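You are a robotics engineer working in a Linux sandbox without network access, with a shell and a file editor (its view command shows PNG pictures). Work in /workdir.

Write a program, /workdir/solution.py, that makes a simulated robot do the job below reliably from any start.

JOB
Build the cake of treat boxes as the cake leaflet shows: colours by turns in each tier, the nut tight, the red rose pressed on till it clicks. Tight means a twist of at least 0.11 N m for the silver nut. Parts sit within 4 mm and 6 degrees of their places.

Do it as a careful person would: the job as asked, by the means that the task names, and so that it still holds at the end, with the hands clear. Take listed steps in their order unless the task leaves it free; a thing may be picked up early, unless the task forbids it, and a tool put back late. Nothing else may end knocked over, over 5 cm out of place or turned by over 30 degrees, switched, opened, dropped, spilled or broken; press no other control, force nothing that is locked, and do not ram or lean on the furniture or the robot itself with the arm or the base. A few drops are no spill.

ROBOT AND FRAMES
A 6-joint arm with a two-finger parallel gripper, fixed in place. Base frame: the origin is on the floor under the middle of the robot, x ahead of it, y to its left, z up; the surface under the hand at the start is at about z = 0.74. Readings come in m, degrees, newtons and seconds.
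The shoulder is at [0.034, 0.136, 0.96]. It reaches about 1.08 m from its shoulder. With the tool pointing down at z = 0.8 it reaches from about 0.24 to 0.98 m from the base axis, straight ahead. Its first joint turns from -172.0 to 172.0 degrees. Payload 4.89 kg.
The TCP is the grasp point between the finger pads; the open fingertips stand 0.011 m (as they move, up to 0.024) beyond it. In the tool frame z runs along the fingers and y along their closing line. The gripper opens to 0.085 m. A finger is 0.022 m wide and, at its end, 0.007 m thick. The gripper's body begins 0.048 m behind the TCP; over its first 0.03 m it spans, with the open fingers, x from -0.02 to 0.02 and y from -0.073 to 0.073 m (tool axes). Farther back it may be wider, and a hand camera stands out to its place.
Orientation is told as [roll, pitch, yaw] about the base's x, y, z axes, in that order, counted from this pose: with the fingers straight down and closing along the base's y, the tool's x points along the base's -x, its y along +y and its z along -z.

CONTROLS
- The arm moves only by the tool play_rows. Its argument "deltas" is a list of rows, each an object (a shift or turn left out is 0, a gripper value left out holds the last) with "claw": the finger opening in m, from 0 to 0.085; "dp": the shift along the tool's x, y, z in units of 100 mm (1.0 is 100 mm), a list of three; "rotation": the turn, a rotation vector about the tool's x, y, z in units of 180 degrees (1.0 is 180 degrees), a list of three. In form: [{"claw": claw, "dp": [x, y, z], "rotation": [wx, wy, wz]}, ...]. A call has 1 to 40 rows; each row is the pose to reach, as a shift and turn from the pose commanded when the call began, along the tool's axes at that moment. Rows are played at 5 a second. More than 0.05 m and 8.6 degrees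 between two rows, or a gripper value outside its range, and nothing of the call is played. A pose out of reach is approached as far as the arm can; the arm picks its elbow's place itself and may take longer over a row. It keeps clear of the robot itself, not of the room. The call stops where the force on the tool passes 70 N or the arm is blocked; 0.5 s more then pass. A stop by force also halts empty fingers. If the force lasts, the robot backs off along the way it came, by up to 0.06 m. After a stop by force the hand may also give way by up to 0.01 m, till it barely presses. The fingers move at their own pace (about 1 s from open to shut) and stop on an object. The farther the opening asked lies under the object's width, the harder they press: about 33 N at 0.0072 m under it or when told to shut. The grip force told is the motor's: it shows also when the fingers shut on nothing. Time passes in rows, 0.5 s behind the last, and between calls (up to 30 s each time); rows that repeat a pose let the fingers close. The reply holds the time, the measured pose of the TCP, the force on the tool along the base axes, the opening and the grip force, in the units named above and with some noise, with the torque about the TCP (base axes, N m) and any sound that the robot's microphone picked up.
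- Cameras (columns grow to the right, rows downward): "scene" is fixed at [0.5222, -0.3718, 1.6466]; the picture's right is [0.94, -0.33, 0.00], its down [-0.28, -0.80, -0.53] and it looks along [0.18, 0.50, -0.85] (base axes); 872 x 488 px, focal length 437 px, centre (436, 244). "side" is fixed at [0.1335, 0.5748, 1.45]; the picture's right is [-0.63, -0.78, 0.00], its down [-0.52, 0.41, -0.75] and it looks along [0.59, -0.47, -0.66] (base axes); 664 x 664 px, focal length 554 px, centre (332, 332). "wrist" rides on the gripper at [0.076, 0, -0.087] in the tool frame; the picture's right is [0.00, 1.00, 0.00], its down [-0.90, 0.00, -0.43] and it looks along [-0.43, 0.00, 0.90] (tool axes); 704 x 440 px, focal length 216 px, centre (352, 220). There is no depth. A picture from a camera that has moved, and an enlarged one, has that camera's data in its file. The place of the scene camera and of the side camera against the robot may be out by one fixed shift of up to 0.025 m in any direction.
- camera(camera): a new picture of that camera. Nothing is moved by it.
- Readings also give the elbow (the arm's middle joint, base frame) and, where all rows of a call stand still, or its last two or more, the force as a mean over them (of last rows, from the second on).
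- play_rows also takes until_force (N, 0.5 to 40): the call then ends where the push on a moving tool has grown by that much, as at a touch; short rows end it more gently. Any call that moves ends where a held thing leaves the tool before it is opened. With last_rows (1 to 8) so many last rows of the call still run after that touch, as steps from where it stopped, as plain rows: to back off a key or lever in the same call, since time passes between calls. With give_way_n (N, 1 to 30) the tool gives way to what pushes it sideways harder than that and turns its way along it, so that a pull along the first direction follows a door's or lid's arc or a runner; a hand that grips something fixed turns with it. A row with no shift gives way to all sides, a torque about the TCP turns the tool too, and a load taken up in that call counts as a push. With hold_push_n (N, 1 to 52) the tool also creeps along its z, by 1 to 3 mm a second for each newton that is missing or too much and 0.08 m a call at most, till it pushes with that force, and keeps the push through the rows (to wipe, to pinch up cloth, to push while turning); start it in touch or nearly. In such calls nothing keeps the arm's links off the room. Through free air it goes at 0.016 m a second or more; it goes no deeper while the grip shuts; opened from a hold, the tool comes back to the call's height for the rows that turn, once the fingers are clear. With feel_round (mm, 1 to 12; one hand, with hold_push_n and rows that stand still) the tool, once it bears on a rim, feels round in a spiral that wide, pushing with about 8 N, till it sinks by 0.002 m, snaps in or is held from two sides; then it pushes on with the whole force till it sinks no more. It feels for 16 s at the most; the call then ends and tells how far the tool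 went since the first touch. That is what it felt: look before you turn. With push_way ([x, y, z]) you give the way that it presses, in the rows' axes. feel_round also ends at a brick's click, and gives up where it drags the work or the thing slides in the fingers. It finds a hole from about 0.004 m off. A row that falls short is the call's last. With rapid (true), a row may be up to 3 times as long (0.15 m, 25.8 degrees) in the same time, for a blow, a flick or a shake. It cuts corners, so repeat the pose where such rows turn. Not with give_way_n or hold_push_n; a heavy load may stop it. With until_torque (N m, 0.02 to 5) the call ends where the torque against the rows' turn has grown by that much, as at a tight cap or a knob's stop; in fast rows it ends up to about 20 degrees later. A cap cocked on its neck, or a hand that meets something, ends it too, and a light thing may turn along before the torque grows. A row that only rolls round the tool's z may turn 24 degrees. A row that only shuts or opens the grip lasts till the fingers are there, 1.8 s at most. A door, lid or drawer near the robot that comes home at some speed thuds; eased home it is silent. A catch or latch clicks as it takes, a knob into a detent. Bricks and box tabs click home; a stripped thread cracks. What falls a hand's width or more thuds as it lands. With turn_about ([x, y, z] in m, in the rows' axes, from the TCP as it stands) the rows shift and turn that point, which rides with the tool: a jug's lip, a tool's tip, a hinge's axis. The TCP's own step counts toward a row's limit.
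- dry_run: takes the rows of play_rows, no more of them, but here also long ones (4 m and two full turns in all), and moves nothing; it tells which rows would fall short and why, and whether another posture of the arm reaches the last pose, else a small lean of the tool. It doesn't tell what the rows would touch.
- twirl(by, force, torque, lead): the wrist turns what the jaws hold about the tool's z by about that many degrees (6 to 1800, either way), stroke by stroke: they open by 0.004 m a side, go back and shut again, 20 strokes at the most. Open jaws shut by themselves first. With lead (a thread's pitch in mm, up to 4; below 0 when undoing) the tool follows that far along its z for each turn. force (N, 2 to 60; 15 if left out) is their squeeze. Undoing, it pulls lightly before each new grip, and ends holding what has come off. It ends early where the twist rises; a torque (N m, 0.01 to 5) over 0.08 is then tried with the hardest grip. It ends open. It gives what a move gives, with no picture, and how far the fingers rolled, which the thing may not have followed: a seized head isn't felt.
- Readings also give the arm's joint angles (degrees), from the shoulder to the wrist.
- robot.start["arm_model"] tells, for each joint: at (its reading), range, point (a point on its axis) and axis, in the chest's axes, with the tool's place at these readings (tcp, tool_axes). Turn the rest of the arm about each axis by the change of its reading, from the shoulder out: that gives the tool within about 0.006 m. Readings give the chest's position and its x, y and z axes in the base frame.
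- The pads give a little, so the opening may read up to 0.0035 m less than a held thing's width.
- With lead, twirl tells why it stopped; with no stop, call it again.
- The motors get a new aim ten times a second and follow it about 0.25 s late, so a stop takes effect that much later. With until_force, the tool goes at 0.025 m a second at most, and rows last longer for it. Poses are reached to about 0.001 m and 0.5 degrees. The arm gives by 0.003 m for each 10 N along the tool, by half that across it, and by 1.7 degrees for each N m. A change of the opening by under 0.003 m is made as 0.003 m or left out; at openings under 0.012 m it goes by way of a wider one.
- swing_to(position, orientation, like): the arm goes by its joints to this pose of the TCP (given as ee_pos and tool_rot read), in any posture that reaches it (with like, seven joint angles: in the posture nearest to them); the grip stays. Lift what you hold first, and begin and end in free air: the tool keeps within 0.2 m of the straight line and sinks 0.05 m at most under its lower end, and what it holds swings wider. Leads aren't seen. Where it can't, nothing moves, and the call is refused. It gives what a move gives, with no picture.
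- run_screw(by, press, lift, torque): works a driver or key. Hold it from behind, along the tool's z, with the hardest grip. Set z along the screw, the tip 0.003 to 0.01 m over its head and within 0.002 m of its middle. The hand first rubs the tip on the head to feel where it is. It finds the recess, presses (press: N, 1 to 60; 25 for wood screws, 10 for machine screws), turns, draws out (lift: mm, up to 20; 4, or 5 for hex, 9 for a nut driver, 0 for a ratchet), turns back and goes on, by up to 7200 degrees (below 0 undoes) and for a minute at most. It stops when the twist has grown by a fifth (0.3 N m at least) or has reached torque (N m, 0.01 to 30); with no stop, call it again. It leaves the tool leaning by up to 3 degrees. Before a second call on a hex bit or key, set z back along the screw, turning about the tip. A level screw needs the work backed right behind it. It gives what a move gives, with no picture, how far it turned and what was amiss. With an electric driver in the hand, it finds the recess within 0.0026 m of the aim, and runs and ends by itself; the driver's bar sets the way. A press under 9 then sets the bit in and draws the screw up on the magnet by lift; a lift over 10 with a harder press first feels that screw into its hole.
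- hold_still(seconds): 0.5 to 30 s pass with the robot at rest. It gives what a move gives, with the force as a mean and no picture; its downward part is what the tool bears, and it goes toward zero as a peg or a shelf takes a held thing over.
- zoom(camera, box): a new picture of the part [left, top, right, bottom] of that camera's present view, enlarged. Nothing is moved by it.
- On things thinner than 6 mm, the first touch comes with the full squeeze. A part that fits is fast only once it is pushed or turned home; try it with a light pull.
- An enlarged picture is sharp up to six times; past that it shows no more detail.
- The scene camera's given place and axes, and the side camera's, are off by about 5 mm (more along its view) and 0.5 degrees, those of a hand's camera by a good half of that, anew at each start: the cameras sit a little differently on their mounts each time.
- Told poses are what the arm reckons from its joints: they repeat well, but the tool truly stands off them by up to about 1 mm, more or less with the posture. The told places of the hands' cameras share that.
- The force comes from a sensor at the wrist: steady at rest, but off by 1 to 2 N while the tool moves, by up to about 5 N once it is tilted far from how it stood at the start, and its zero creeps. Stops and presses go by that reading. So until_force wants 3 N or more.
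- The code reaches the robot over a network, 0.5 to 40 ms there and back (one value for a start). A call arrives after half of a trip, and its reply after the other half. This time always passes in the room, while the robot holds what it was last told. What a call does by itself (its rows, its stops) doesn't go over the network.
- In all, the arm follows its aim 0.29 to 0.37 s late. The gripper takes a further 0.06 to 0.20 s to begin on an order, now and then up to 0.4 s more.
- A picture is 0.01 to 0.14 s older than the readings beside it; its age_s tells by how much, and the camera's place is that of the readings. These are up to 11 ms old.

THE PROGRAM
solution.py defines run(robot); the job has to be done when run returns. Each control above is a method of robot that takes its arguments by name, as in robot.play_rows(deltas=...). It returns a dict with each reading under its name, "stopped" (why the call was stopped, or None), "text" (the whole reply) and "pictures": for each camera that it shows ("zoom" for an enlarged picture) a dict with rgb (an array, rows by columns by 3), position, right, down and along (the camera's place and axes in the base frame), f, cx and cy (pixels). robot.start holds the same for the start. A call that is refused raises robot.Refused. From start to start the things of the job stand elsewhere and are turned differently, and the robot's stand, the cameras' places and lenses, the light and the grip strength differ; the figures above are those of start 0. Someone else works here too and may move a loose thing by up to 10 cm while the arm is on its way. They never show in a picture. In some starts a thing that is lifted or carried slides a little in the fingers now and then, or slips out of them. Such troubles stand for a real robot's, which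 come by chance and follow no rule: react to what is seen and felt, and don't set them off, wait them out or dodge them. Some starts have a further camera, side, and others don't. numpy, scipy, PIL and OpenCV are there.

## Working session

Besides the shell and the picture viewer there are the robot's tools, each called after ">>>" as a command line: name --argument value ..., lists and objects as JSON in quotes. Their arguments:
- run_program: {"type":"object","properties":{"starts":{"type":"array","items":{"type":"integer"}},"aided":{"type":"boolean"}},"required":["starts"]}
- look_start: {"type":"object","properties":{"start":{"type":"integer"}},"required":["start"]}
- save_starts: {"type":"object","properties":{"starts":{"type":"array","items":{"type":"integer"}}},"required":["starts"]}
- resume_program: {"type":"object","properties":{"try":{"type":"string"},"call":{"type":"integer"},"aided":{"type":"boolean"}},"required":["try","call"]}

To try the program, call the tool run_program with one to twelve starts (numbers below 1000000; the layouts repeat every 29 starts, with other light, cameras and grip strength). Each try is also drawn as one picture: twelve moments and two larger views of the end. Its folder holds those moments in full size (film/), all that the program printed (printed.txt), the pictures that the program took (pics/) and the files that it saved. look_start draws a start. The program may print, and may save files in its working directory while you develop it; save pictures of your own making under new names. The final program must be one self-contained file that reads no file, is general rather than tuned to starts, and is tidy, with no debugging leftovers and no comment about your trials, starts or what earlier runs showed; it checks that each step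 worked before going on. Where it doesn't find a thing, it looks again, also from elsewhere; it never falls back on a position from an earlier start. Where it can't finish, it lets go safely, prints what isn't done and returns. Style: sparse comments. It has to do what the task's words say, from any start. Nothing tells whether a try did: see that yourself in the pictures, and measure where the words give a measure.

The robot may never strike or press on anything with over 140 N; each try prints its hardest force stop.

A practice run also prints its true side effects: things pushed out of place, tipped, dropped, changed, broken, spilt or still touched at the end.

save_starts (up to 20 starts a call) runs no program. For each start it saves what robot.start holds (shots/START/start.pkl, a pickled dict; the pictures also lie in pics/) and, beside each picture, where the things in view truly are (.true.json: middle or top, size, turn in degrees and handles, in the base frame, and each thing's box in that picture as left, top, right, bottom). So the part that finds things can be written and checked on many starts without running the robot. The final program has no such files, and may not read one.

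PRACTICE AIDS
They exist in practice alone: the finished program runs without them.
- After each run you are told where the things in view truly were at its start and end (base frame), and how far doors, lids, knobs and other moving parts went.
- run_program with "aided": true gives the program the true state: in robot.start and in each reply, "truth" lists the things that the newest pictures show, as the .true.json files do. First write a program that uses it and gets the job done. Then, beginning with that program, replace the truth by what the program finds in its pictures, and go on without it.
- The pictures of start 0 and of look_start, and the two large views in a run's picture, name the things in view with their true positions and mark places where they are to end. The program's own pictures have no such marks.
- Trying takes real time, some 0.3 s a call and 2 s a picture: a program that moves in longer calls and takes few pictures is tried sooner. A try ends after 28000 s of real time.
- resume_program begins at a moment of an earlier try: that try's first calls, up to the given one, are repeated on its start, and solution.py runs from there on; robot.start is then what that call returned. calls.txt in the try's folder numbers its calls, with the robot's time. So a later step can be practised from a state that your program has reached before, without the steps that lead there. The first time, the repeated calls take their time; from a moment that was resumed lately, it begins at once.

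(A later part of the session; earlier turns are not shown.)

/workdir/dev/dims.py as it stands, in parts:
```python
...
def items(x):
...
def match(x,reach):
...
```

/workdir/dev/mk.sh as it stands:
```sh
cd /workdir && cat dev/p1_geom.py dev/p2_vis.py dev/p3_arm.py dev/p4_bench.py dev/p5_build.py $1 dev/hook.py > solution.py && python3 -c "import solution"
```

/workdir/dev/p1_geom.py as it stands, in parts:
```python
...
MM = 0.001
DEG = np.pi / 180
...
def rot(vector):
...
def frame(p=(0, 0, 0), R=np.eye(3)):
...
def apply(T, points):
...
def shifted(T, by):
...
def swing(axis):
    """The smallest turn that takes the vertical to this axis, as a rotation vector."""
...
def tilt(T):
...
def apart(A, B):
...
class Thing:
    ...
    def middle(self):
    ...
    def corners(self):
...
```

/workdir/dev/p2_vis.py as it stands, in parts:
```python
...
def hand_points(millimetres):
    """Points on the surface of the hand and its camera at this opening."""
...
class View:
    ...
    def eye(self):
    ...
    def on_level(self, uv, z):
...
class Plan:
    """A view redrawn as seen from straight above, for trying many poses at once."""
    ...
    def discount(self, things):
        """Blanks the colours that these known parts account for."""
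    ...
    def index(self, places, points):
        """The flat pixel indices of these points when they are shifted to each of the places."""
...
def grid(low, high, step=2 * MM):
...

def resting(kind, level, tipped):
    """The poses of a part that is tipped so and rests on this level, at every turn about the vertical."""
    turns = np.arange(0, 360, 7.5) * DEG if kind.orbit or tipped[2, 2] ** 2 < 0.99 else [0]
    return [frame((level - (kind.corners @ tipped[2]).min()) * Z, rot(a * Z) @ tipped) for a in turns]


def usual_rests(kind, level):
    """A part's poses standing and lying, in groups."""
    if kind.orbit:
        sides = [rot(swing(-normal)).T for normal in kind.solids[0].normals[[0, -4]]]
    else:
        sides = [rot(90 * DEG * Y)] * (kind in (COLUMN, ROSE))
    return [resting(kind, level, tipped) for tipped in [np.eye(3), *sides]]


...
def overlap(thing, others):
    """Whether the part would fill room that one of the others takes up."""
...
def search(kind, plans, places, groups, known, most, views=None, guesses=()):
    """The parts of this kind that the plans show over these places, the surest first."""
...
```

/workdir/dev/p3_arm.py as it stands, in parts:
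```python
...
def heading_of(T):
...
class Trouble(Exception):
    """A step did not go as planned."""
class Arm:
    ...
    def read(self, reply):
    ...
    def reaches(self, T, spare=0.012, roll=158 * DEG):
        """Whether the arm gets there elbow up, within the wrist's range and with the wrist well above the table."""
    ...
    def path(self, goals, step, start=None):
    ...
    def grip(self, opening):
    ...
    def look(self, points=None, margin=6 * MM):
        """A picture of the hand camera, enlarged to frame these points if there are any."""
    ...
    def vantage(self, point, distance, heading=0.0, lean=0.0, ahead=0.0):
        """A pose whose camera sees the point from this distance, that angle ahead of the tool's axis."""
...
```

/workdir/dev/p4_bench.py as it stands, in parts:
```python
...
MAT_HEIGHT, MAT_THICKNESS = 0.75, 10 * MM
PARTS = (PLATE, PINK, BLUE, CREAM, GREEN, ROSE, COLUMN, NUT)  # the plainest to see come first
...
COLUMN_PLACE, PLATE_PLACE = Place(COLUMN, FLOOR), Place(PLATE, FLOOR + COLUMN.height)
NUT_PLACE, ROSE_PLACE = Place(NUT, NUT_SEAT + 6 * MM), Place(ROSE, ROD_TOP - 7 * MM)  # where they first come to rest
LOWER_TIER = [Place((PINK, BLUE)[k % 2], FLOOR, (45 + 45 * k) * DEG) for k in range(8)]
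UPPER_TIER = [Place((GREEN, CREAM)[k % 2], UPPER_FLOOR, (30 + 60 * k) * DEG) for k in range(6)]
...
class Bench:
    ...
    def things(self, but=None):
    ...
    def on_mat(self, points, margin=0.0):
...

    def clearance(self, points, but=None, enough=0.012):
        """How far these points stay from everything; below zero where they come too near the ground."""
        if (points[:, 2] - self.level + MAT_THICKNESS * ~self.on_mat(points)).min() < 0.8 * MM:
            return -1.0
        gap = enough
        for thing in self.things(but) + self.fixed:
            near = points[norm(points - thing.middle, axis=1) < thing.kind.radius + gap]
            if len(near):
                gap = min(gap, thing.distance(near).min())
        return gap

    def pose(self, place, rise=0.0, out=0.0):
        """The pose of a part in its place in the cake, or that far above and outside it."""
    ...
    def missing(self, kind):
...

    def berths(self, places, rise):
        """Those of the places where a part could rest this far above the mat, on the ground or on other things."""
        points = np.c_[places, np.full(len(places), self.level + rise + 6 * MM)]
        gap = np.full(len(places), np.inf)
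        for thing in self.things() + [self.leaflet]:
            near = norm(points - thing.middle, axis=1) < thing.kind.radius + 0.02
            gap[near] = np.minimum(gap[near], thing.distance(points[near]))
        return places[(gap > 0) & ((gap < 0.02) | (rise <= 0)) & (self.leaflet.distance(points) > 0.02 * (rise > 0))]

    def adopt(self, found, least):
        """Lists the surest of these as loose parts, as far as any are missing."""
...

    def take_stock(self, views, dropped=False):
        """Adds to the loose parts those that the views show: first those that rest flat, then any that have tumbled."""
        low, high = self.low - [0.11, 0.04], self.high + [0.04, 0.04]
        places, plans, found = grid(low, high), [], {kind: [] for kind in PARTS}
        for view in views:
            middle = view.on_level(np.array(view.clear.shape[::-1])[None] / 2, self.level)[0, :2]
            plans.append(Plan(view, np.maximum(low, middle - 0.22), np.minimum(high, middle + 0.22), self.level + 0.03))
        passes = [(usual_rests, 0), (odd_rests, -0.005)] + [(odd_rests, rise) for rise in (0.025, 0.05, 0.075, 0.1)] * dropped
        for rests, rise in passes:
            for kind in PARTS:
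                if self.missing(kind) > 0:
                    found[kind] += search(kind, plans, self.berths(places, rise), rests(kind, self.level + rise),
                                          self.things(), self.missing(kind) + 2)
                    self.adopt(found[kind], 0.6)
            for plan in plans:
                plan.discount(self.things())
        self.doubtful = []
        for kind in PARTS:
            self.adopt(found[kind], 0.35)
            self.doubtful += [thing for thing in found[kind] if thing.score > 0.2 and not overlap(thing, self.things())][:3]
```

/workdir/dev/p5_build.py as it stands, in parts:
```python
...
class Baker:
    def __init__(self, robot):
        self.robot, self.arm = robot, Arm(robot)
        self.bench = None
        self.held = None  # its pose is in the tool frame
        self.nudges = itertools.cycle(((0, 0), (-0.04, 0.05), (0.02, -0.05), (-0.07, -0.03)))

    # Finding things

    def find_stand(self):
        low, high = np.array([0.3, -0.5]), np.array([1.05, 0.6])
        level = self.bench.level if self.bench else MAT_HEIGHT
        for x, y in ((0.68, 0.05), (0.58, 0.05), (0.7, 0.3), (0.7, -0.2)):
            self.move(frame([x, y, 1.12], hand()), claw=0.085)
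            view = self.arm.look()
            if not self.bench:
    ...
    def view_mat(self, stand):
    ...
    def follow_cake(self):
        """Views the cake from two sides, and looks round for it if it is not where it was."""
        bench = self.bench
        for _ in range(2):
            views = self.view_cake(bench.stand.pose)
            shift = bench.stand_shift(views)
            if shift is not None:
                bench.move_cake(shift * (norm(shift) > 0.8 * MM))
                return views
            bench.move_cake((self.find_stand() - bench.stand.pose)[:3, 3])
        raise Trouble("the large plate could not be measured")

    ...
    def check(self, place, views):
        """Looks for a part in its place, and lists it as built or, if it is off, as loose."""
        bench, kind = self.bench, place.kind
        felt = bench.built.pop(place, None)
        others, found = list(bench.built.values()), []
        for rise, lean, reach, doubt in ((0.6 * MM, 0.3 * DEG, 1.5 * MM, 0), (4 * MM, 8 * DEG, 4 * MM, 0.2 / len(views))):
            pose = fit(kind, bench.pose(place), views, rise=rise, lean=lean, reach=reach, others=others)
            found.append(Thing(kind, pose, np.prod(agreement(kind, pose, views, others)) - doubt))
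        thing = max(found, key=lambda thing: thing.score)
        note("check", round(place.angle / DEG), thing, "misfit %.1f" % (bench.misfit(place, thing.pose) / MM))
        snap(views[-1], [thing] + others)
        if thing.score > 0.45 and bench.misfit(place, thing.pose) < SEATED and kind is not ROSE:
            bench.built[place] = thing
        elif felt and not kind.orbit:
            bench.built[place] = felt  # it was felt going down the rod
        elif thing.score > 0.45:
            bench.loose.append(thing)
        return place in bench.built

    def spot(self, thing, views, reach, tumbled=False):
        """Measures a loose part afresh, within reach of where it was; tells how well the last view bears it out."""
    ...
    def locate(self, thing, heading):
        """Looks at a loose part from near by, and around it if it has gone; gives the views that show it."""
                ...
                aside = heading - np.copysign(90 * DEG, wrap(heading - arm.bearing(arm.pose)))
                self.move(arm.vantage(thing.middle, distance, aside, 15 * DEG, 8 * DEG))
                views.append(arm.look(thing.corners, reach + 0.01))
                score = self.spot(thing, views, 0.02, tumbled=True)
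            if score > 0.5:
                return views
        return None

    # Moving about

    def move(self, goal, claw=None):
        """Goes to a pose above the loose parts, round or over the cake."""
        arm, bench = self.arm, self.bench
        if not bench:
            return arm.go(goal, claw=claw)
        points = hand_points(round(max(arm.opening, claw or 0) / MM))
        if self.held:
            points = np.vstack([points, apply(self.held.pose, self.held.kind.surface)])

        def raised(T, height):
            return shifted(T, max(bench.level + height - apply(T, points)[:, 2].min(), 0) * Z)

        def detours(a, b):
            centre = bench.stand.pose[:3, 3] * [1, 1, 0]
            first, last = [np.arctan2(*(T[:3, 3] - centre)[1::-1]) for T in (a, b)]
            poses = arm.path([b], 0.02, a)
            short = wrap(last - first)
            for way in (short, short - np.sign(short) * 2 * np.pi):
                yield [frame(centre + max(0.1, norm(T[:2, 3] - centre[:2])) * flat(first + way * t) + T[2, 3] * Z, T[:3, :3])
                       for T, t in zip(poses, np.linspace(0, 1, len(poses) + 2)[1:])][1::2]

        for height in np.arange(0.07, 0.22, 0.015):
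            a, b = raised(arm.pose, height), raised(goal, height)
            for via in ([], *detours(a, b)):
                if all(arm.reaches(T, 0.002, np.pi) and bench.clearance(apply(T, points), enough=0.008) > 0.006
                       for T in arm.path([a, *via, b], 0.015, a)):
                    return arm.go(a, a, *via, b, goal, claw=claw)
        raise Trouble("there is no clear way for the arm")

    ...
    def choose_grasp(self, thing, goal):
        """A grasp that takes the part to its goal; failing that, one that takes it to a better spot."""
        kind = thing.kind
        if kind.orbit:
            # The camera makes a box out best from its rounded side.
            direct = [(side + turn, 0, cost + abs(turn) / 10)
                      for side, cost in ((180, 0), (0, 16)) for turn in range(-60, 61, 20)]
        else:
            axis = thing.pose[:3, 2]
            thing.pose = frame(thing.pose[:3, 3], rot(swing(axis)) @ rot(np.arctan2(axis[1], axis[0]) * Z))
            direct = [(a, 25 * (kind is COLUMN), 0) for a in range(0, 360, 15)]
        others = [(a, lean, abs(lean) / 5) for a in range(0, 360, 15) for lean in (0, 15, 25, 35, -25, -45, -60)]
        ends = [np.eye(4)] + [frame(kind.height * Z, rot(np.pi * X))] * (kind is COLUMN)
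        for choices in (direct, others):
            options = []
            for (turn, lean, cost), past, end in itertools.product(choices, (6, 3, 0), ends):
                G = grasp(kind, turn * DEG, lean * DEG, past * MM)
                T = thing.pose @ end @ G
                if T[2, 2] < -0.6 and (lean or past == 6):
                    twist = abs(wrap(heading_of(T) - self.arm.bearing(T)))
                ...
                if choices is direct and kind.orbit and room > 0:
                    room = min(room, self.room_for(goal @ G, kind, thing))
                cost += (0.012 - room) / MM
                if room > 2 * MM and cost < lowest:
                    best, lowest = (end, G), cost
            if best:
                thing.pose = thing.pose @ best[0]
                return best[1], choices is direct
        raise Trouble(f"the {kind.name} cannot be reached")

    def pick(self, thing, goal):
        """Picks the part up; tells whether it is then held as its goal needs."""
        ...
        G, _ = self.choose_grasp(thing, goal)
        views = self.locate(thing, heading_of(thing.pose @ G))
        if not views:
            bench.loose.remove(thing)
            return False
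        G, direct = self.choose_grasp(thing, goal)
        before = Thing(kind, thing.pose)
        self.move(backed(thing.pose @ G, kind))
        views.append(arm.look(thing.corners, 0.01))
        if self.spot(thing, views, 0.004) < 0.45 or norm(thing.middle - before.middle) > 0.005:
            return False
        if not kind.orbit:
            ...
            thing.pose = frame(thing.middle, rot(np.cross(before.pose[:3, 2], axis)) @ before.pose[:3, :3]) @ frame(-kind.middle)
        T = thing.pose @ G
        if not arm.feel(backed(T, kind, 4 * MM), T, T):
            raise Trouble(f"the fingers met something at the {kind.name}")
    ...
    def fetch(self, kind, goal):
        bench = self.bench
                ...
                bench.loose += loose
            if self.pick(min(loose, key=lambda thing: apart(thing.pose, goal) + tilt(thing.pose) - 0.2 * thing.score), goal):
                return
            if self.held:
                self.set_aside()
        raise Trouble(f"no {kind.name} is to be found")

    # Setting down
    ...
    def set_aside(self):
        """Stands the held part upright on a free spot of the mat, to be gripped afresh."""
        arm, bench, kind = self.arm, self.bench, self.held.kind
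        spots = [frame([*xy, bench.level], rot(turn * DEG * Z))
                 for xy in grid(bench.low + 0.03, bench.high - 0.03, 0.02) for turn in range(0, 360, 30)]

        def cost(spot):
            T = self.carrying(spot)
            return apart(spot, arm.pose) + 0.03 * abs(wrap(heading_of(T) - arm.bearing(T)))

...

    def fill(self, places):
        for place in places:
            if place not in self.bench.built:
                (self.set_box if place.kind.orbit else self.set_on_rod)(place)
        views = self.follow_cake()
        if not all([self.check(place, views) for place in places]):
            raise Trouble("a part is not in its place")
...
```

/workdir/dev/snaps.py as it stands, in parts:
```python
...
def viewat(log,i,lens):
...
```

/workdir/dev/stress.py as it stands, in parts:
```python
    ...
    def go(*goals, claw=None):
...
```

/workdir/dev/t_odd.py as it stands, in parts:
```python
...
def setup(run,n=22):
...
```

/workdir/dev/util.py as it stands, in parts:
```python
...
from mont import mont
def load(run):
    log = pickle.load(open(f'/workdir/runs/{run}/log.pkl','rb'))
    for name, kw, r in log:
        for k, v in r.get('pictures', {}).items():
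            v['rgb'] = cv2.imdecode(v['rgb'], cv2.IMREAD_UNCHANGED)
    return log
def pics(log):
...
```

```bash
cd /workdir && cat > dev/t_stock.py <<'E'
exec(open('/workdir/dev/t_odd.py').read())
import re
PL={(p.kind.name,round(p.angle/DEG)):p for p in [COLUMN_PLACE,PLATE_PLACE,NUT_PLACE]+LOWER_TIER+UPPER_TIER}
def case(run,n):
    c=f'/workdir/runs/{run}/setup.pkl'
    log,lens,bench,_=setup(run)
    for l in open(f'/workdir/runs/{run}/out.txt'):
        m=re.match(r'\[(\d+) .*check (\d+) <([a-z ]+) \[.* s (-?[\d.]+)> misfit ([\d.]+)',l)
        if m and int(m[1])<=n and m[3]!='red rose':
            p=PL[m[3],int(m[2])]
            if float(m[4])>0.45 and float(m[5])<2.8: bench.built[p]=Thing(p.kind,bench.pose(p))
            else: bench.built.pop(p,None)
    idx=[i for i in range(n,0,-1) if log[i][0]=='zoom'][:8][::-1]
    V=[viewat(log,i,lens)[0] for i in idx]
    return log,bench,V[:2],V[2:],idx
if __name__=='__main__':
  for a in sys.argv[1:]:
    run,n=a.split(':'); log,bench,close,views,idx=case('016_start'+run,int(n))
    t=time.time(); bench.take_stock(views+close,dropped=True)
    print(a,'%.0fs'%(time.time()-t),'missing',[(k.name,bench.missing(k)) for k in PARTS if bench.missing(k)],[t for t in bench.loose if t.score<0.75 or tilt(t.pose)>0.1 or t.pose[2,3]>0.76],'\n    doubt',bench.doubtful[:4])
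E
python3 - <<'E'
def sub(path, pairs):
    s=open(path).read()
    for a,b in pairs:
        assert s.count(a)==1,(path,a,s.count(a))
        s=s.replace(a,b)
    open(path,'w').write(s)
sub('/workdir/dev/p4_bench.py',[
('''    def clearance(self, points, but=None, enough=0.012):''','''    def ground(self, points, margin=0.0):
        return self.level - MAT_THICKNESS * ~self.on_mat(points, margin)

    def settled(self, thing):
        """The part's pose, raised if it would be sunk in the ground."""
        return shifted(thing.pose, max((self.ground(thing.corners, 8 * MM) - thing.corners[:, 2]).max(), 0) * Z)

    def clearance(self, points, but=None, enough=0.012):'''),
('''        if (points[:, 2] - self.level + MAT_THICKNESS * ~self.on_mat(points)).min() < 0.8 * MM:''','''        if (points[:, 2] - self.ground(points)).min() < 0.8 * MM:'''),
('''                    found[kind] += search(kind, plans, self.berths(places, rise), rests(kind, self.level + rise),
                                          self.things(), self.missing(kind) + 2)
                    self.adopt(found[kind], 0.6)
''','''                    for thing in search(kind, plans, self.berths(places, rise), rests(kind, self.level + rise),
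                                        self.things(), self.missing(kind) + 2):
                        thing.score -= 3 * norm(thing.middle[:2] - thing.middle[:2].clip(self.low - 0.03, self.high))
                        found[kind].append(thing)
                    self.adopt(found[kind], 0.7 if dropped else 0.6)
'''),
])
E
(timeout 500 python3 dev/t_stock.py 32:52 32:82 33:311 33:358 30:424 & timeout 500 python3 dev/t_stock.py 36:73 36:197 34:403 29:105 33:466; wait)
```

```text
(no output)
```

```bash
cd /workdir && ps aux --sort=-%cpu | head -5 | cut -c1-150; time timeout 280 python3 -u dev/t_stock.py 30:424
```

```text
USER       PID %CPU %MEM    VSZ   RSS TTY      STAT START   TIME COMMAND
root      2944  0.4  0.0      0     0 ?        I    20:21   0:46 [kdamond.0]
root         1  0.3  0.3  65340 13436 ?        S<Ll 18:40   0:54 /process_api --firecracker-init --addr 0.0.0.0:2024 --max-ws-buffer-size 32768 --bloc
root        43  0.0  0.0      0     0 ?        SN   18:40   0:03 [khugepaged]
30:424 14s missing [] [] 
    doubt [<silver nut [701.2  27.6 747.4] yaw -5 tilt 26 s 0.35>, <silver nut [748.6 -97.7 749.3] yaw 3 tilt 0 s 0.34>, <silver nut [725.2  50.6 749.3] yaw -2 tilt 0 s 0.28>]
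real	1m12.557s
user	1m32.341s
sys	0m4.512s
```

```bash
cd /workdir && export OMP_NUM_THREADS=1 OPENBLAS_NUM_THREADS=1; free -m | head -2; python3 - <<'E'
s=open('dev/util.py').read()
s=s.replace('''def load(run):
    log = pickle.load(open(f'/workdir/runs/{run}/log.pkl','rb'))
    for name, kw, r in log:
        for k, v in r.get('pictures', {}).items():
            v['rgb'] = cv2.imdecode(v['rgb'], cv2.IMREAD_UNCHANGED)
    return log''','''class Pic(dict):
    def __getitem__(s, k):
        v = dict.__getitem__(s, k)
        return cv2.imdecode(v, cv2.IMREAD_UNCHANGED) if k == 'rgb' else v
def load(run):
    log = pickle.load(open(f'/workdir/runs/{run}/log.pkl','rb'))
    for name, kw, r in log:
        for k, v in r.get('pictures', {}).items():
            r['pictures'][k] = Pic(v)
    return log''')
open('dev/util.py','w').write(s)
E
(timeout 550 python3 -u dev/t_stock.py 32:52 32:82 33:311 33:358 & timeout 550 python3 -u dev/t_stock.py 36:73 36:197 34:403 29:105 33:466; wait)
```

```text
               total        used        free      shared  buff/cache   available
Mem:            3984         337        3391          13         490        3647
36:73 232s missing [('large pink box', 1)] [<red rose [ 490.6 -104.1  750.3] yaw -3 tilt 5 s 0.74>, <small cream box [ 655.5 -234.2  748.8] yaw 103 tilt 0 s 0.67>] 
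    doubt [<large pink box [768.5 136.1 769.5] yaw -3 tilt 90 s 0.28>, <large blue box [490.8 221.3 772.7] yaw 70 tilt 85 s 0.27>, <small cream box [ 756.8 -246.   818.5] yaw -169 tilt 157 s 0.60>, <small cream box [ 776.3 -217.8  842.9] yaw 133 tilt 155 s 0.55>]
36:197 87s missing [] [<small cream box [ 547.7 -134.9  748.3] yaw 176 tilt 0 s 0.71>, <red rose [ 490.8 -104.3  748.8] yaw -3 tilt 0 s 0.72>, <large pink box [781.5 124.3 762.4] yaw 54 tilt 90 s 0.68>] 
    doubt [<silver nut [773.8  60.4 750.1] yaw 0 tilt 7 s 0.33>, <silver nut [729.1 -39.3 748.7] yaw -0 tilt 0 s 0.31>, <silver nut [744.9 428.7 748.9] yaw 0 tilt 0 s 0.20>]
32:52 320s missing [] [<small cream box [ 521.9 -273.2  749.3] yaw -52 tilt 0 s 0.74>, <small green box [ 574.8 -101.   749. ] yaw -114 tilt 0 s 0.74>, <small cream box [ 581.9 -172.6  749.2] yaw 171 tilt 0 s 0.69>, <small cream box [459.6 -88.1 749. ] yaw -93 tilt 0 s 0.65>, <red rose [450.4 115.7 749.3] yaw -6 tilt 1 s 0.58>, <column [ 355.6 -315.7  759.1] yaw -14 tilt 94 s 0.64>, <silver nut [460.9  59.6 749.2] yaw -1 tilt 0 s 0.69>] 
    doubt [<small cream box [ 710.8 -129.1  834.7] yaw 9 tilt 155 s 0.30>, <small cream box [709.9 -98.7 819.1] yaw 18 tilt 158 s 0.29>, <small cream box [717.9  67.  789.2] yaw 134 tilt 158 s 0.28>, <small green box [485.3  89.9 768.6] yaw 31 tilt 90 s 0.22>]
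32:82 196s missing [] [<red rose [450.9 115.2 749.6] yaw 5 tilt 2 s 0.70>, <small cream box [ 581.9 -172.8  749.1] yaw 171 tilt 0 s 0.67>, <small cream box [459.5 -88.1 748.9] yaw -93 tilt 0 s 0.54>, <column [ 716.2 -125.7  758.3] yaw -88 tilt 90 s 0.42>] 
    doubt [<small cream box [ 730.7 -126.2  819.1] yaw -29 tilt 157 s 0.21>, <small cream box [717.1  71.2 788.8] yaw 135 tilt 157 s 0.20>, <column [738.1 421.4 801.8] yaw -25 tilt 15 s 0.38>, <column [ 505.9 -243.1  808.5] yaw 9 tilt 90 s 0.34>]
```

```bash
cd /workdir && python3 - <<'E'
def sub(path, pairs):
    s=open(path).read()
    for a,b in pairs:
        assert s.count(a)==1,(path,a,s.count(a))
        s=s.replace(a,b)
    open(path,'w').write(s)
s=open('dev/p4_bench.py').read()
a=s.index('    def take_stock')
s=s[:a]+'''    def take_stock(self, views, dropped=False, around=None):
        """Adds to the loose parts those that the views show: first those that rest flat, then any that have tumbled."""
        low, high = (self.low - [0.11, 0.04], self.high + 0.04) if around is None else (around - 0.11, around + 0.11)
        places, plans, found = grid(low, high), [], {kind: [] for kind in PARTS}
        for view in views:
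            middle = view.on_level(np.array(view.clear.shape[::-1])[None] / 2, self.level)[0, :2]
            plans.append(Plan(view, np.maximum(low - 0.04, middle - 0.22), np.minimum(high + 0.04, middle + 0.22),
                              self.level + 0.03))
        passes = [(usual_rests, 0), (odd_rests, -0.005)] + [(odd_rests, rise) for rise in (0.025, 0.05, 0.075, 0.1)] * dropped
        for rests, rise in passes:
            for plan in plans:
                plan.discount(self.things())
            for kind in PARTS:
                if self.missing(kind) > 0:
                    for thing in search(kind, plans, self.berths(places, rise), rests(kind, self.level + rise),
                                        self.things(), self.missing(kind) + 2):
                        thing.score -= 3 * norm(thing.middle[:2] - thing.middle[:2].clip(self.low - 0.03, self.high))
                        found[kind].append(thing)
                    self.adopt(found[kind], 0.6 if around is None else 0.8)
        self.doubtful = []
        for kind in PARTS:
            self.adopt(found[kind], 0.35)
            self.doubtful += [thing for thing in found[kind] if thing.score > 0.2 and not overlap(thing, self.things())][:3]
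'''
s=s.replace('''    def berths(self''','''    def strays(self):
        """The loose parts that lie on the cake."""
        return [thing for thing in self.loose if norm((thing.corners - self.stand.pose[:3, 3])[:, :2], axis=1).min() < 0.08]

    def berths(self''')
open('dev/p4_bench.py','w').write(s)

sub('dev/p5_build.py',[
('''        elif thing.score > 0.45:
            bench.loose.append(thing)
''','''        else:
            bench.adopt([thing], 0.45)
'''),
('''    # Moving about
''','''    def hunt(self, lost):
        """Looks from three sides for a part that has fallen out of the fingers."""
        arm, bench = self.arm, self.bench
        point, views = np.r_[lost.middle[:2], bench.level + 0.03], []
        for heading in (-90 * DEG, 90 * DEG, 0):
            self.move(arm.vantage(point, 0.32, heading, 15 * DEG, 8 * DEG), claw=0.085)
            views.append(arm.look(point, 0.14))
        for thing in bench.loose:
            if apart(thing.pose, lost.pose) < 0.11:
                self.spot(thing, views, 0.02)
        bench.take_stock(views, dropped=True, around=point[:2])
        note("hunt", bench.missing(lost.kind), bench.loose[-1:], bench.doubtful)

    # Moving about
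'''),
('''        points = hand_points(round(max(arm.opening, claw or 0) / MM))
''','''        points = np.vstack([hand_points(round(opening / MM)) for opening in {arm.opening, claw or arm.opening}])
'''),
('''        for height in np.arange(0.07, 0.22, 0.015):
            a, b = raised(arm.pose, height), raised(goal, height)
            for via in ([], *detours(a, b)):
                if all(arm.reaches(T, 0.002, np.pi) and bench.clearance(apply(T, points), enough=0.008) > 0.006
                       for T in arm.path([a, *via, b], 0.015, a)):
                    return arm.go(a, a, *via, b, goal, claw=claw)
''','''        def clear(T, ends):
            needed = min(0.006 + 0.15 * min(apart(T, end) for end in ends), 0.012)
            return arm.reaches(T, 0.002, np.pi) and bench.clearance(apply(T, points), enough=0.013) > needed

        for height in np.arange(0.07, 0.24, 0.015):
            a, b = raised(arm.pose, height), raised(goal, height)
            for via in ([], *detours(a, b)):
                if all(clear(T, (a, b)) for T in arm.path([a, *via, b], 0.015, a)):
                    return arm.go(a, a, *via, b, b, goal, claw=claw)
'''),
('''        """A grasp that takes the part to its goal; failing that, one that takes it to a better spot."""
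        kind = thing.kind
''','''        """A grasp that takes the part to its goal; failing that, one that takes it to a better spot, if there is any."""
        kind, thing.pose = thing.kind, self.bench.settled(thing)
'''),
('for lean in (0, 15, 25, 35, -25, -45, -60)]','for lean in (0, 15, 25, 35, -25, -45, -60, -75)]'),
('''        raise Trouble(f"the {kind.name} cannot be reached")
''','''        return None, False
'''),
('''        views = self.locate(thing, heading_of(thing.pose @ G))
''','''        views = self.locate(thing, 0.0 if G is None else heading_of(thing.pose @ G))
'''),
('''        G, direct = self.choose_grasp(thing, goal)
        before''','''        G, direct = self.choose_grasp(thing, goal)
        if G is None:
            note("no grasp", thing)
            return False
        before'''),
('''        T = thing.pose @ G
        if not arm.feel''','''        T = bench.settled(thing) @ G
        if not arm.feel'''),
('''        bench = self.bench
        for _ in range(6):
''','''        bench, tried = self.bench, []
        for _ in range(5):
'''),
('''            if self.pick(min(loose, key=lambda thing: apart(thing.pose, goal) + tilt(thing.pose) - 0.2 * thing.score), goal):
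                return
            if self.held:
                self.set_aside()
        raise Trouble(f"no {kind.name} is to be found")
''','''            tried.append(min(loose, key=lambda thing: apart(thing.pose, goal) + tilt(thing.pose) - 0.2 * thing.score
                             + 0.5 * tried.count(thing)))
            if self.pick(tried[-1], goal):
                return
            if self.held:
                self.set_aside()
        raise Trouble(f"no {kind.name} could be found and picked up")
'''),
('''        """Stands the held part upright on a free spot of the mat, to be gripped afresh."""
        arm, bench, kind = self.arm, self.bench, self.held.kind
        spots = [frame([*xy, bench.level], rot(turn * DEG * Z))
                 for xy in grid(bench.low + 0.03, bench.high - 0.03, 0.02) for turn in range(0, 360, 30)]
''','''        """Stands the held part upright on a free spot of the mat, to be gripped afresh."""
        arm, bench, kind = self.arm, self.bench, self.held.kind
        lean = swing(-self.held.pose[2, :3])
        # A box that is held from the side is set on its edge, from which it tips home.
        tipped = rot(-lean * np.clip(1 - 45 * DEG / max(norm(lean), 1e-6), 0, 0.4) * bool(kind.orbit))
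        spots = [shifted(rest, [*xy, 0]) for rest in resting(kind, bench.level, tipped, 30 * DEG)
                 for xy in grid(bench.low + 0.03, bench.high - 0.03, 0.02)]
'''),
('''    def fill(self, places):
''','''    def fill(self, places):
        for thing in self.bench.strays():
            self.pick(thing, thing.pose)
            if self.held:
                self.set_aside()
'''),
('''        self.held = None
        arm.grip(min(arm.opening + 0.015, 0.085))
        arm.go(arm.pose @ frame(-0.03 * Z), step=0.015)
        if bench:
            close = self.follow_cake()
            views = self.view_mat(bench.stand.pose)
            bench.loose = []
            for place in places:
                self.check(place, close)
            bench.take_stock(views, dropped=True)
''','''        lost, self.held = self.held and Thing(self.held.kind, arm.pose @ self.held.pose), None
        arm.grip(min(arm.opening + 0.015, 0.085))
        arm.go(arm.pose @ frame(-0.03 * Z), step=0.015)
        if not bench:
            return
        if not lost:
            bench.loose = []
        views = self.follow_cake()
        for place in places:
            self.check(place, views)
        if lost and bench.missing(lost.kind) > 0:
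            self.hunt(lost)
        if any(bench.missing(kind) > 0 for kind in PARTS):
            bench.take_stock(self.view_mat(bench.stand.pose), dropped=True)
'''),
])
sub('dev/p2_vis.py',[
('''def resting(kind, level, tipped):
    """The poses of a part that is tipped so and rests on this level, at every turn about the vertical."""
    turns = np.arange(0, 360, 7.5) * DEG if kind.orbit or tipped[2, 2] ** 2 < 0.99 else [0]
    return [frame((level - (kind.corners @ tipped[2]).min()) * Z, rot(a * Z) @ tipped) for a in turns]
''','''def resting(kind, level, tipped, step=None):
    """The poses of a part that is tipped so and rests on this level, at every turn about the vertical."""
    step = step or (7.5 * DEG if kind.orbit or tipped[2, 2] ** 2 < 0.99 else 2 * np.pi)
    at = (level - (kind.corners @ tipped[2]).min()) * Z
    return [frame(at, rot(a * Z) @ tipped) for a in np.arange(0, 2 * np.pi - step / 2, step)]
'''),
('''        sides = [rot(swing(-normal)).T for normal in kind.solids[0].normals[[0, -4]]]''','''        sides = [rot(swing(-normal)).T for normal in (*kind.solids[0].normals[[0, -4]], X)]'''),
])
E
sed -n '/def take_stock/,/^$/p' dev/p4_bench.py | head -3; cat > dev/t_stock2.py <<'E'
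exec(open('/workdir/dev/t_stock.py').read().split("if __name__=='__main__':\n  for a")[0])
def note(*a): print('     ',*a)
def snap(*a): pass
class R_:
    def __init__(s,log): s.start=log[0][2]
for a in sys.argv[1:]:
    run,n,name=a.split(':'); run='016_start'+run; log,bench,close,views,idx=case(run,int(n))
    drop=[l for l in open(f'/workdir/runs/{run}/out.txt') if 'DROP <'+name.replace('_',' ') in l][0]
    xy=np.array(drop.split('[')[2].split(']')[0].split(),float)[:2]*MM
    t=time.time(); bench.take_stock(views); t1=time.time()-t
    kind=[k for k in PARTS if k.name.startswith(name.replace('_',' '))][0]
    bench.loose=[t for t in bench.loose if not (t.kind is kind and (kind.count==1 or norm(t.middle[:2]-xy)<0.07 or t.score<0.5))]
    t=time.time(); bench.take_stock(close+[min(views,key=lambda v:norm(v.eye[:2]-xy))],dropped=True,around=xy)
    th=bench.loose[-1]
    print(a,'%.0f %.0fs'%(t1,time.time()-t),'missing',[(k.name,bench.missing(k)) for k in PARTS if bench.missing(k)],th,'\n    doubt',bench.doubtful[:3])
    b=Baker(R_(log)); b.bench=bench
    place=[p for p in [COLUMN_PLACE,NUT_PLACE]+LOWER_TIER+UPPER_TIER if p.kind is th.kind and p not in bench.built][0]
    t=time.time(); G,direct=b.choose_grasp(th,bench.pose(place,out=4*MM))
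    print('    grasp',None if G is None else ('lean %.0f heading %.0f tool lean %.0f'%(np.arccos(-G[2,2])/DEG,heading_of(th.pose@G)/DEG,np.arccos(-(th.pose@G)[2,2])/DEG)),direct,'%.1fs'%(time.time()-t))
E
export OMP_NUM_THREADS=1 OPENBLAS_NUM_THREADS=1; (timeout 550 python3 -u dev/t_stock2.py 32:52:column 33:358:small_green 30:424:silver > /tmp/a.txt 2>&1 & timeout 550 python3 -u dev/t_stock2.py 36:73:large_pink 34:403:small_green 29:105:large_blue > /tmp/b.txt 2>&1; wait); cat /tmp/a.txt /tmp/b.txt
```

```text
    def take_stock(self, views, dropped=False, around=None):
        """Adds to the loose parts those that the views show: first those that rest flat, then any that have tumbled."""
        low, high = (self.low - [0.11, 0.04], self.high + 0.04) if around is None else (around - 0.11, around + 0.11)
32:52:column 37 8s missing [('column', 1)] <red rose [450.4 116.  749.5] yaw 2 tilt 0 s 0.50> 
    doubt [<column [633.4  89.  849.4] yaw 2 tilt 0 s 0.26>, <column [496.7 201.1 749.7] yaw 29 tilt 32 s 0.25>, <column [633.4 214.5 758.4] yaw -175 tilt 94 s 0.25>]
Traceback (most recent call last):
  File "/workdir/dev/t_stock2.py", line 17, in <module>
    place=[p for p in [COLUMN_PLACE,NUT_PLACE]+LOWER_TIER+UPPER_TIER if p.kind is th.kind and p not in bench.built][0]
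          ~~~~~~~~~~~~~~~~~~~~~~~~~~~~~~~~~~~~~~~~~~~~~~~~~~~~~~~~~~~~~~~~~~~~~~~~~~~~~~~~~~~~~~~~~~~~~~~~~~~~~~~~~^^^
IndexError: list index out of range
36:73:large_pink 40 0s missing [] <large pink box [781.4 124.2 762.8] yaw 53 tilt 90 s 0.75> 
    doubt []
    grasp None False 0.1s
34:403:small_green 12 61s missing [] <small green box [898.6  57.2 761.1] yaw 41 tilt 90 s 0.61> 
    doubt [<small green box [861.7 -50.6 783.6] yaw -85 tilt 154 s 0.31>, <small green box [837.3 -70.1 811.4] yaw 28 tilt 135 s 0.30>, <small green box [841.6 127.3 811.9] yaw -22 tilt 141 s 0.30>]
    grasp None False 0.0s
29:105:large_blue 45 25s missing [] <large blue box [735.2 219.  784.8] yaw 104 tilt 10 s 0.85> 
    doubt []
    grasp lean 0 heading -36 tool lean 10 True 0.1s
```

```bash
cd /workdir && ls dev && wc -l dev/p*.py dev/hook.py dev/stress.py && cat dev/mk.sh && cat dev/p1_geom.py
```

```text
base0.py
dims.py
dims2.py
dims3.py
exp.py
extract.py
hook.py
lastcake.py
lib.py
mk.sh
mont.py
p1_geom.py
p2_vis.py
p3_arm.py
p4_bench.py
p4_old.py
p5_build.py
p5_old.py
p5_v14.py
replay.py
res_nut.py
showlog.py
snaps.py
stress.py
sum.py
t_check.py
t_crop.py
t_find.py
t_follow.py
t_hand.py
t_hand2.py
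t_hit.py
t_mom.py
t_mount.py
t_odd.py
t_odd1.py
t_odd2.py
t_out.py
t_replay.py
t_stock.py
t_stock2.py
t_survey.py
tri.py
util.py
x0.pkl
   257 dev/p1_geom.py
   346 dev/p2_vis.py
   137 dev/p3_arm.py
   146 dev/p4_bench.py
    79 dev/p4_old.py
   560 dev/p5_build.py
   312 dev/p5_old.py
   507 dev/p5_v14.py
    40 dev/hook.py
    54 dev/stress.py
  2438 total
cd /workdir && cat dev/p1_geom.py dev/p2_vis.py dev/p3_arm.py dev/p4_bench.py dev/p5_build.py $1 dev/hook.py > solution.py && python3 -c "import solution"
"""Builds the two-tier cake of treat boxes that the leaflet shows.

Parts are found and measured by fitting their edges to pictures of the hand camera.
Poses are 4 x 4 matrices in the base frame; lengths are in m, angles in radians.
"""
import collections
import copy
import functools
import itertools

import cv2
import numpy as np
from numpy.linalg import inv, norm
from scipy.spatial.transform import Rotation

MM = 0.001
DEG = np.pi / 180
X, Y, Z = np.eye(3)


# ---------------------------------------------------------------- poses

def rot(vector):
    return Rotation.from_rotvec(vector).as_matrix()


def rotvec(matrix):
    return Rotation.from_matrix(matrix).as_rotvec()


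def frame(p=(0, 0, 0), R=np.eye(3)):
    T = np.eye(4)
    T[:3, :3], T[:3, 3] = R, p
    return T


def apply(T, points):
    return points @ T[:3, :3].T + T[:3, 3]


def shifted(T, by):
    return frame(T[:3, 3] + by, T[:3, :3])


def wrap(angle):
    return (angle + np.pi) % (2 * np.pi) - np.pi


def flat(angle):
    return np.array([np.cos(angle), np.sin(angle), 0.0])


def swing(axis):
    """The smallest turn that takes the vertical to this axis, as a rotation vector."""
    across = np.array([-axis[1], axis[0], 0.0])
    return across * np.arctan2(norm(across), axis[2]) / norm(across) if norm(across) > 1e-9 else np.pi * X * (axis[2] < 0)


def tilt(T):
    return norm(swing(T[:3, 2]))


def yaw(T):
    level = rot(-swing(T[:3, 2])) @ T[:3, :3]
    return np.arctan2(level[1, 0], level[0, 0])


def apart(A, B):
    return norm(A[:2, 3] - B[:2, 3])


# ---------------------------------------------------------------- shapes

class Prism:
    """A convex prism along z, with sample points on the edges that show in a picture."""

    def __init__(self, outline, low, high, top=0.0, bottom=0.0, sides=0.0, rings=(), creases=True, hollow=None):
        self.hollow = hollow  # the radius and the floor's height of a dish
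        side = np.roll(outline, -1, 0) - outline
        length = norm(side, axis=1)
        along = np.c_[side / length[:, None], np.zeros(len(side))]
        count = len(outline)
        self.normals = np.vstack([np.cross(along, Z), -Z, Z])
        self.offsets = np.r_[(self.normals[:count, :2] * outline).sum(1), -low, high]
        self.corners = np.vstack([np.c_[outline, np.full(count, z)] for z in (low, high)])
        ends = np.r_[0, np.cumsum(length)]
        step = np.clip(ends[-1] / 70, 1.6 * MM, 4.5 * MM)
        rows = []  # point, tangent, the two faces, sharp, weight
        for s in np.arange(step / 2, ends[-1], step):
            k = np.searchsorted(ends, s) - 1
            at = outline[k] + along[k, :2] * (s - ends[k])
            rows += [[*at, low, *along[k], k, count, creases, bottom],
                     [*at, high, *along[k], k, count + 1, creases, top]]
        for k, z in itertools.product(range(count), np.arange(low + step / 2, high, step)):
            rows.append([*outline[k], z, *Z, k, (k - 1) % count, along[k] @ along[k - 1] < 0.9, sides])
        for radius, upper in rings:
            for a in np.linspace(0, 2 * np.pi, int(np.clip(radius / MM * 1.5, 24, 120)), endpoint=False):
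                rows.append([*(radius * flat(a) + Z * (high if upper else low)), *flat(a + np.pi / 2),
                             count + upper, count + upper, 1, 1.0])
        self.samples = np.array([row for row in rows if row[9] > 0], float).reshape(-1, 10)

    def edges(self, eye):
        s = self.samples
        height = self.normals @ eye - self.offsets
        a, b = height[s[:, 6].astype(int)], height[s[:, 7].astype(int)]
        return s[np.where(s[:, 8] > 0, np.maximum(a, b) > 0.07 * norm(eye), a * b < 0)]

    def hides(self, points, eye):
        start = points @ self.normals.T - self.offsets + 0.5 * MM
        rate = (eye - points) @ self.normals.T
        cross = -start / np.where(np.abs(rate) < 1e-12, 1e-12, rate)
        return np.where(rate < 0, cross, 0).max(1).clip(0) < np.where(rate >= 0, cross, 1).min(1).clip(None, 1)

    def distance(self, points):
        gap = (points @ self.normals.T - self.offsets).max(1)
        if self.hollow:
            gap = np.maximum(gap, np.minimum(self.hollow[0] - norm(points[:, :2], axis=1), points[:, 2] - self.hollow[1]))
        return gap


def drum(radius, low, high, **drawn):
    angles = np.linspace(0, 2 * np.pi, 96 if radius > 0.03 else 40, endpoint=False)
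    return Prism(radius * 1.0005 * np.c_[np.cos(angles), np.sin(angles)], low, high, **drawn)


def block(x, y, z):
    return Prism(np.array([[x[0], y[0]], [x[1], y[0]], [x[1], y[1]], [x[0], y[1]]]), *z)


class Kind:
    """A kind of part. Its origin is on its underside, below the place where it is gripped."""

    def __init__(self, name, solids, patches, width=0.0, grip=0.0, ledge=0.0, trim=(), count=1, orbit=None):
        self.name, self.solids, self.trim, self.count = name, solids, list(trim), count
        self.width, self.grip = width, grip  # the width gripped and the fingertips' height
        self.ledge = ledge  # the fingers stay above this height
        self.orbit = orbit  # a box's origin is this far from the cake's axis; None for round parts
        self.patches = {colour: np.array(rows, float) for colour, rows in patches.items()}  # point, normal
        self.corners = np.vstack([solid.corners for solid in solids])
        self.surface = np.vstack([self.corners] + [solid.samples[:, :3] for solid in solids])[::2]
        self.height = self.corners[:, 2].max()
        self.middle = (self.corners.min(0) + self.corners.max(0)) / 2
        self.radius = norm(self.corners - self.middle, axis=1).max()

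    def edges(self, eye):
        """Points, tangents and weights of the edges seen from eye, in the part's frame."""
        found = []
        for piece in self.solids + self.trim:
            s = piece.edges(eye)
            for other in self.solids:
                if other is not piece and len(s):
                    s = s[~other.hides(s[:, :3], eye)]
            found.append(s)
        s = np.vstack(found)
        return s[:, :3], s[:, 3:6], s[:, 9]

    def hides(self, points, eye):
        return np.any([solid.hides(points, eye) for solid in self.solids], 0)

    def colours(self, eye):
        """For each colour, the points seen from eye that should show it."""
        seen = {}
        for colour, rows in self.patches.items():
            rows = rows[((eye - rows[:, :3]) * rows[:, 3:]).sum(1) > 0.35 * norm(eye)]
            points = rows[:, :3]
            points = points[~self.hides(points, eye)]
            if len(points):
                seen[colour] = points
        return seen

    def distance(self, points):
        return np.min([solid.distance(points) for solid in self.solids], 0)


def face_patch(radius, z, up=1, count=8):
    return [[*(radius * flat(a) + z * Z), *(up * Z)] for a in np.arange(count) * 2 * np.pi / count]


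def wall_patch(radius, *heights):
    return [[*(radius * flat(a) + z * Z), *flat(a)] for a in np.arange(12) * np.pi / 6 for z in heights]


def wedge(name, colour, bloom, slices, outer, high, orbit, handle):
    half = np.pi / slices

    def outline(inset):
        gap, radius, tip = 0.45 * MM + inset, outer - inset, 9.75 * MM + inset
        reach = half - np.arcsin(gap / radius)
        nose = tip * np.tan(half) - gap / np.cos(half)
        arc = [radius * flat(a)[:2] for a in np.linspace(-reach, reach, 15)]
        return np.array([[tip, -nose], *arc, [tip, nose]]) - [orbit, 0]

    body = Prism(outline(0.35 * MM), 0, high - 0.2 * MM, bottom=0.4, sides=0.4)
    lid = Prism(outline(0), high - 5 * MM, high, top=1.0)
    ribbon = Prism(outline(0.1 * MM), 0.3 * high, 0.3 * high + 6 * MM, top=0.3, bottom=0.3)
    ribbon.samples[:, 7] = ribbon.samples[:, 6]
    grid = np.array([[x, y, high - 2.5 * MM] for x in np.arange(-orbit, outer - orbit, outer / 14)
                     for y in np.arange(-5, 6) * outer / 14])
    grid = grid[(grid @ lid.normals[:-2].T - lid.offsets[:-2]).max(1) < -3 * MM]
    skin = [[x, y, high, *Z] for x, y, _ in grid if np.hypot(x, y) > handle + 3 * MM]
    skin += [[x, y, 0, *-Z] for x, y, _ in grid[::2]]
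    for *at, _, face, _, _, _ in lid.samples[::4, [0, 1, 2, 6, 7, 8, 9]]:
        skin += [[*at, z * high, *lid.normals[int(face)]] for z in (0.15, 0.75)]
    marks = face_patch(0.4 * handle, high + 15 * MM, count=5) + wall_patch(handle, high + 7 * MM)
    return Kind(name, [body, lid, drum(handle, high, high + 15 * MM)], {colour: skin, bloom: marks},
                2 * handle, high + 2 * MM, high, [ribbon], slices // 2, orbit)


FLOOR, RIM, ROD_TOP, SMALL_FLOOR = 26 * MM, 32 * MM, 144 * MM, 3 * MM

STAND = Kind("large plate", [drum(88.05 * MM, 22.5 * MM, RIM, top=1.0, bottom=0.3, rings=[(83.95 * MM, True)],
                                  hollow=(83.95 * MM, FLOOR)),
                             drum(3 * MM, FLOOR, ROD_TOP, sides=2.0), drum(60 * MM, 0, 22.5 * MM)],
             {"white": face_patch(70 * MM, RIM, count=16) + face_patch(40 * MM, RIM)})
OUTLINE = Kind("large plate", [drum(88.2 * MM, 22.5 * MM, RIM, top=1.0, bottom=1.0, creases=False)], {})
COLUMN = Kind("column", [drum(9 * MM, 0, 43 * MM, top=1.0, bottom=0.5, sides=0.7,
                              rings=[(3.5 * MM, True), (3.5 * MM, False)])],
              {"white": face_patch(6.2 * MM, 43 * MM) + face_patch(6.2 * MM, 0, -1)
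               + wall_patch(9 * MM, 6 * MM, 16 * MM, 27 * MM, 37 * MM)}, 18 * MM, 27 * MM)
PLATE = Kind("small plate", [drum(56 * MM, 0, 9 * MM, top=1.0, bottom=0.3, rings=[(53.5 * MM, True)],
                                  hollow=(53.5 * MM, SMALL_FLOOR)),
                             drum(9 * MM, 9 * MM, 50 * MM, top=0.7, sides=0.3, rings=[(3.5 * MM, True)])],
             {"white": face_patch(42 * MM, 9 * MM, count=12) + face_patch(42 * MM, 0, -1, 12)
              + face_patch(6.2 * MM, 50 * MM)}, 18 * MM, 30 * MM, 9 * MM)
NUT = Kind("silver nut", [drum(11.8 * MM, 2 * MM, 12 * MM, top=1.0, bottom=0.3, sides=0.2, rings=[(3.3 * MM, True)]),
                          drum(6 * MM, 0, 2 * MM)],
           {"steel": face_patch(7.5 * MM, 12 * MM) + face_patch(7.5 * MM, 0, -1)}, 23.6 * MM, 2 * MM)
ROSE = Kind("red rose", [drum(14 * MM, 0, 11 * MM, top=1.0, bottom=1.0, sides=1.0),
                         drum(14.2 * MM, 11 * MM, 28 * MM, top=0.15, sides=0.15)],
            {"red": face_patch(5 * MM, 28 * MM) + face_patch(10 * MM, 28 * MM) + wall_patch(14.2 * MM, 15 * MM, 21 * MM),
             "leaf": wall_patch(14 * MM, 3 * MM, 6 * MM) + face_patch(9 * MM, 0, -1)}, 30.4 * MM, 3 * MM)
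PINK = wedge("large pink box", "pink", "red", 8, 82.3 * MM, 40 * MM, 68 * MM, 9 * MM)
BLUE = wedge("large blue box", "blue", "ivory", 8, 82.3 * MM, 40 * MM, 68 * MM, 9 * MM)
GREEN = wedge("small green box", "green", "coral", 6, 51.8 * MM, 30 * MM, 39 * MM, 8 * MM)
CREAM = wedge("small cream box", "cream", "navy", 6, 51.8 * MM, 30 * MM, 39 * MM, 8 * MM)

# Ranges of log(red / green) and log(blue / green), counted from the mat's colour.
COLOURS = {"mat": (-0.08, 0.05, -0.05, 0.07), "green": (-0.08, 0.09, -0.07, 0.05), "blue": (0.05, 0.22, 0.25, 0.55),
           "pink": (0.28, 0.75, 0.12, 0.28), "cream": (0.18, 0.33, -0.08, 0.06), "white": (0.1, 0.3, 0.02, 0.17),
           "ivory": (0.15, 0.45, -0.2, 0.17), "steel": (0.09, 0.4, -0.06, 0.18), "red": (0.8, 3.0, 0.0, 0.7),
           "coral": (0.5, 1.5, 0.05, 0.5), "navy": (-0.05, 0.35, 0.33, 1.5), "leaf": (-0.8, 0.0, -0.35, 0.02)}


class Thing:
    def __init__(self, kind, pose, score=1.0):
        self.kind, self.pose, self.score = kind, pose, score

    @property
    def middle(self):
        return apply(self.pose, self.kind.middle)

    @property
    def corners(self):
        return apply(self.pose, self.kind.corners)

    def distance(self, points):
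        return self.kind.distance(apply(inv(self.pose), points))
```

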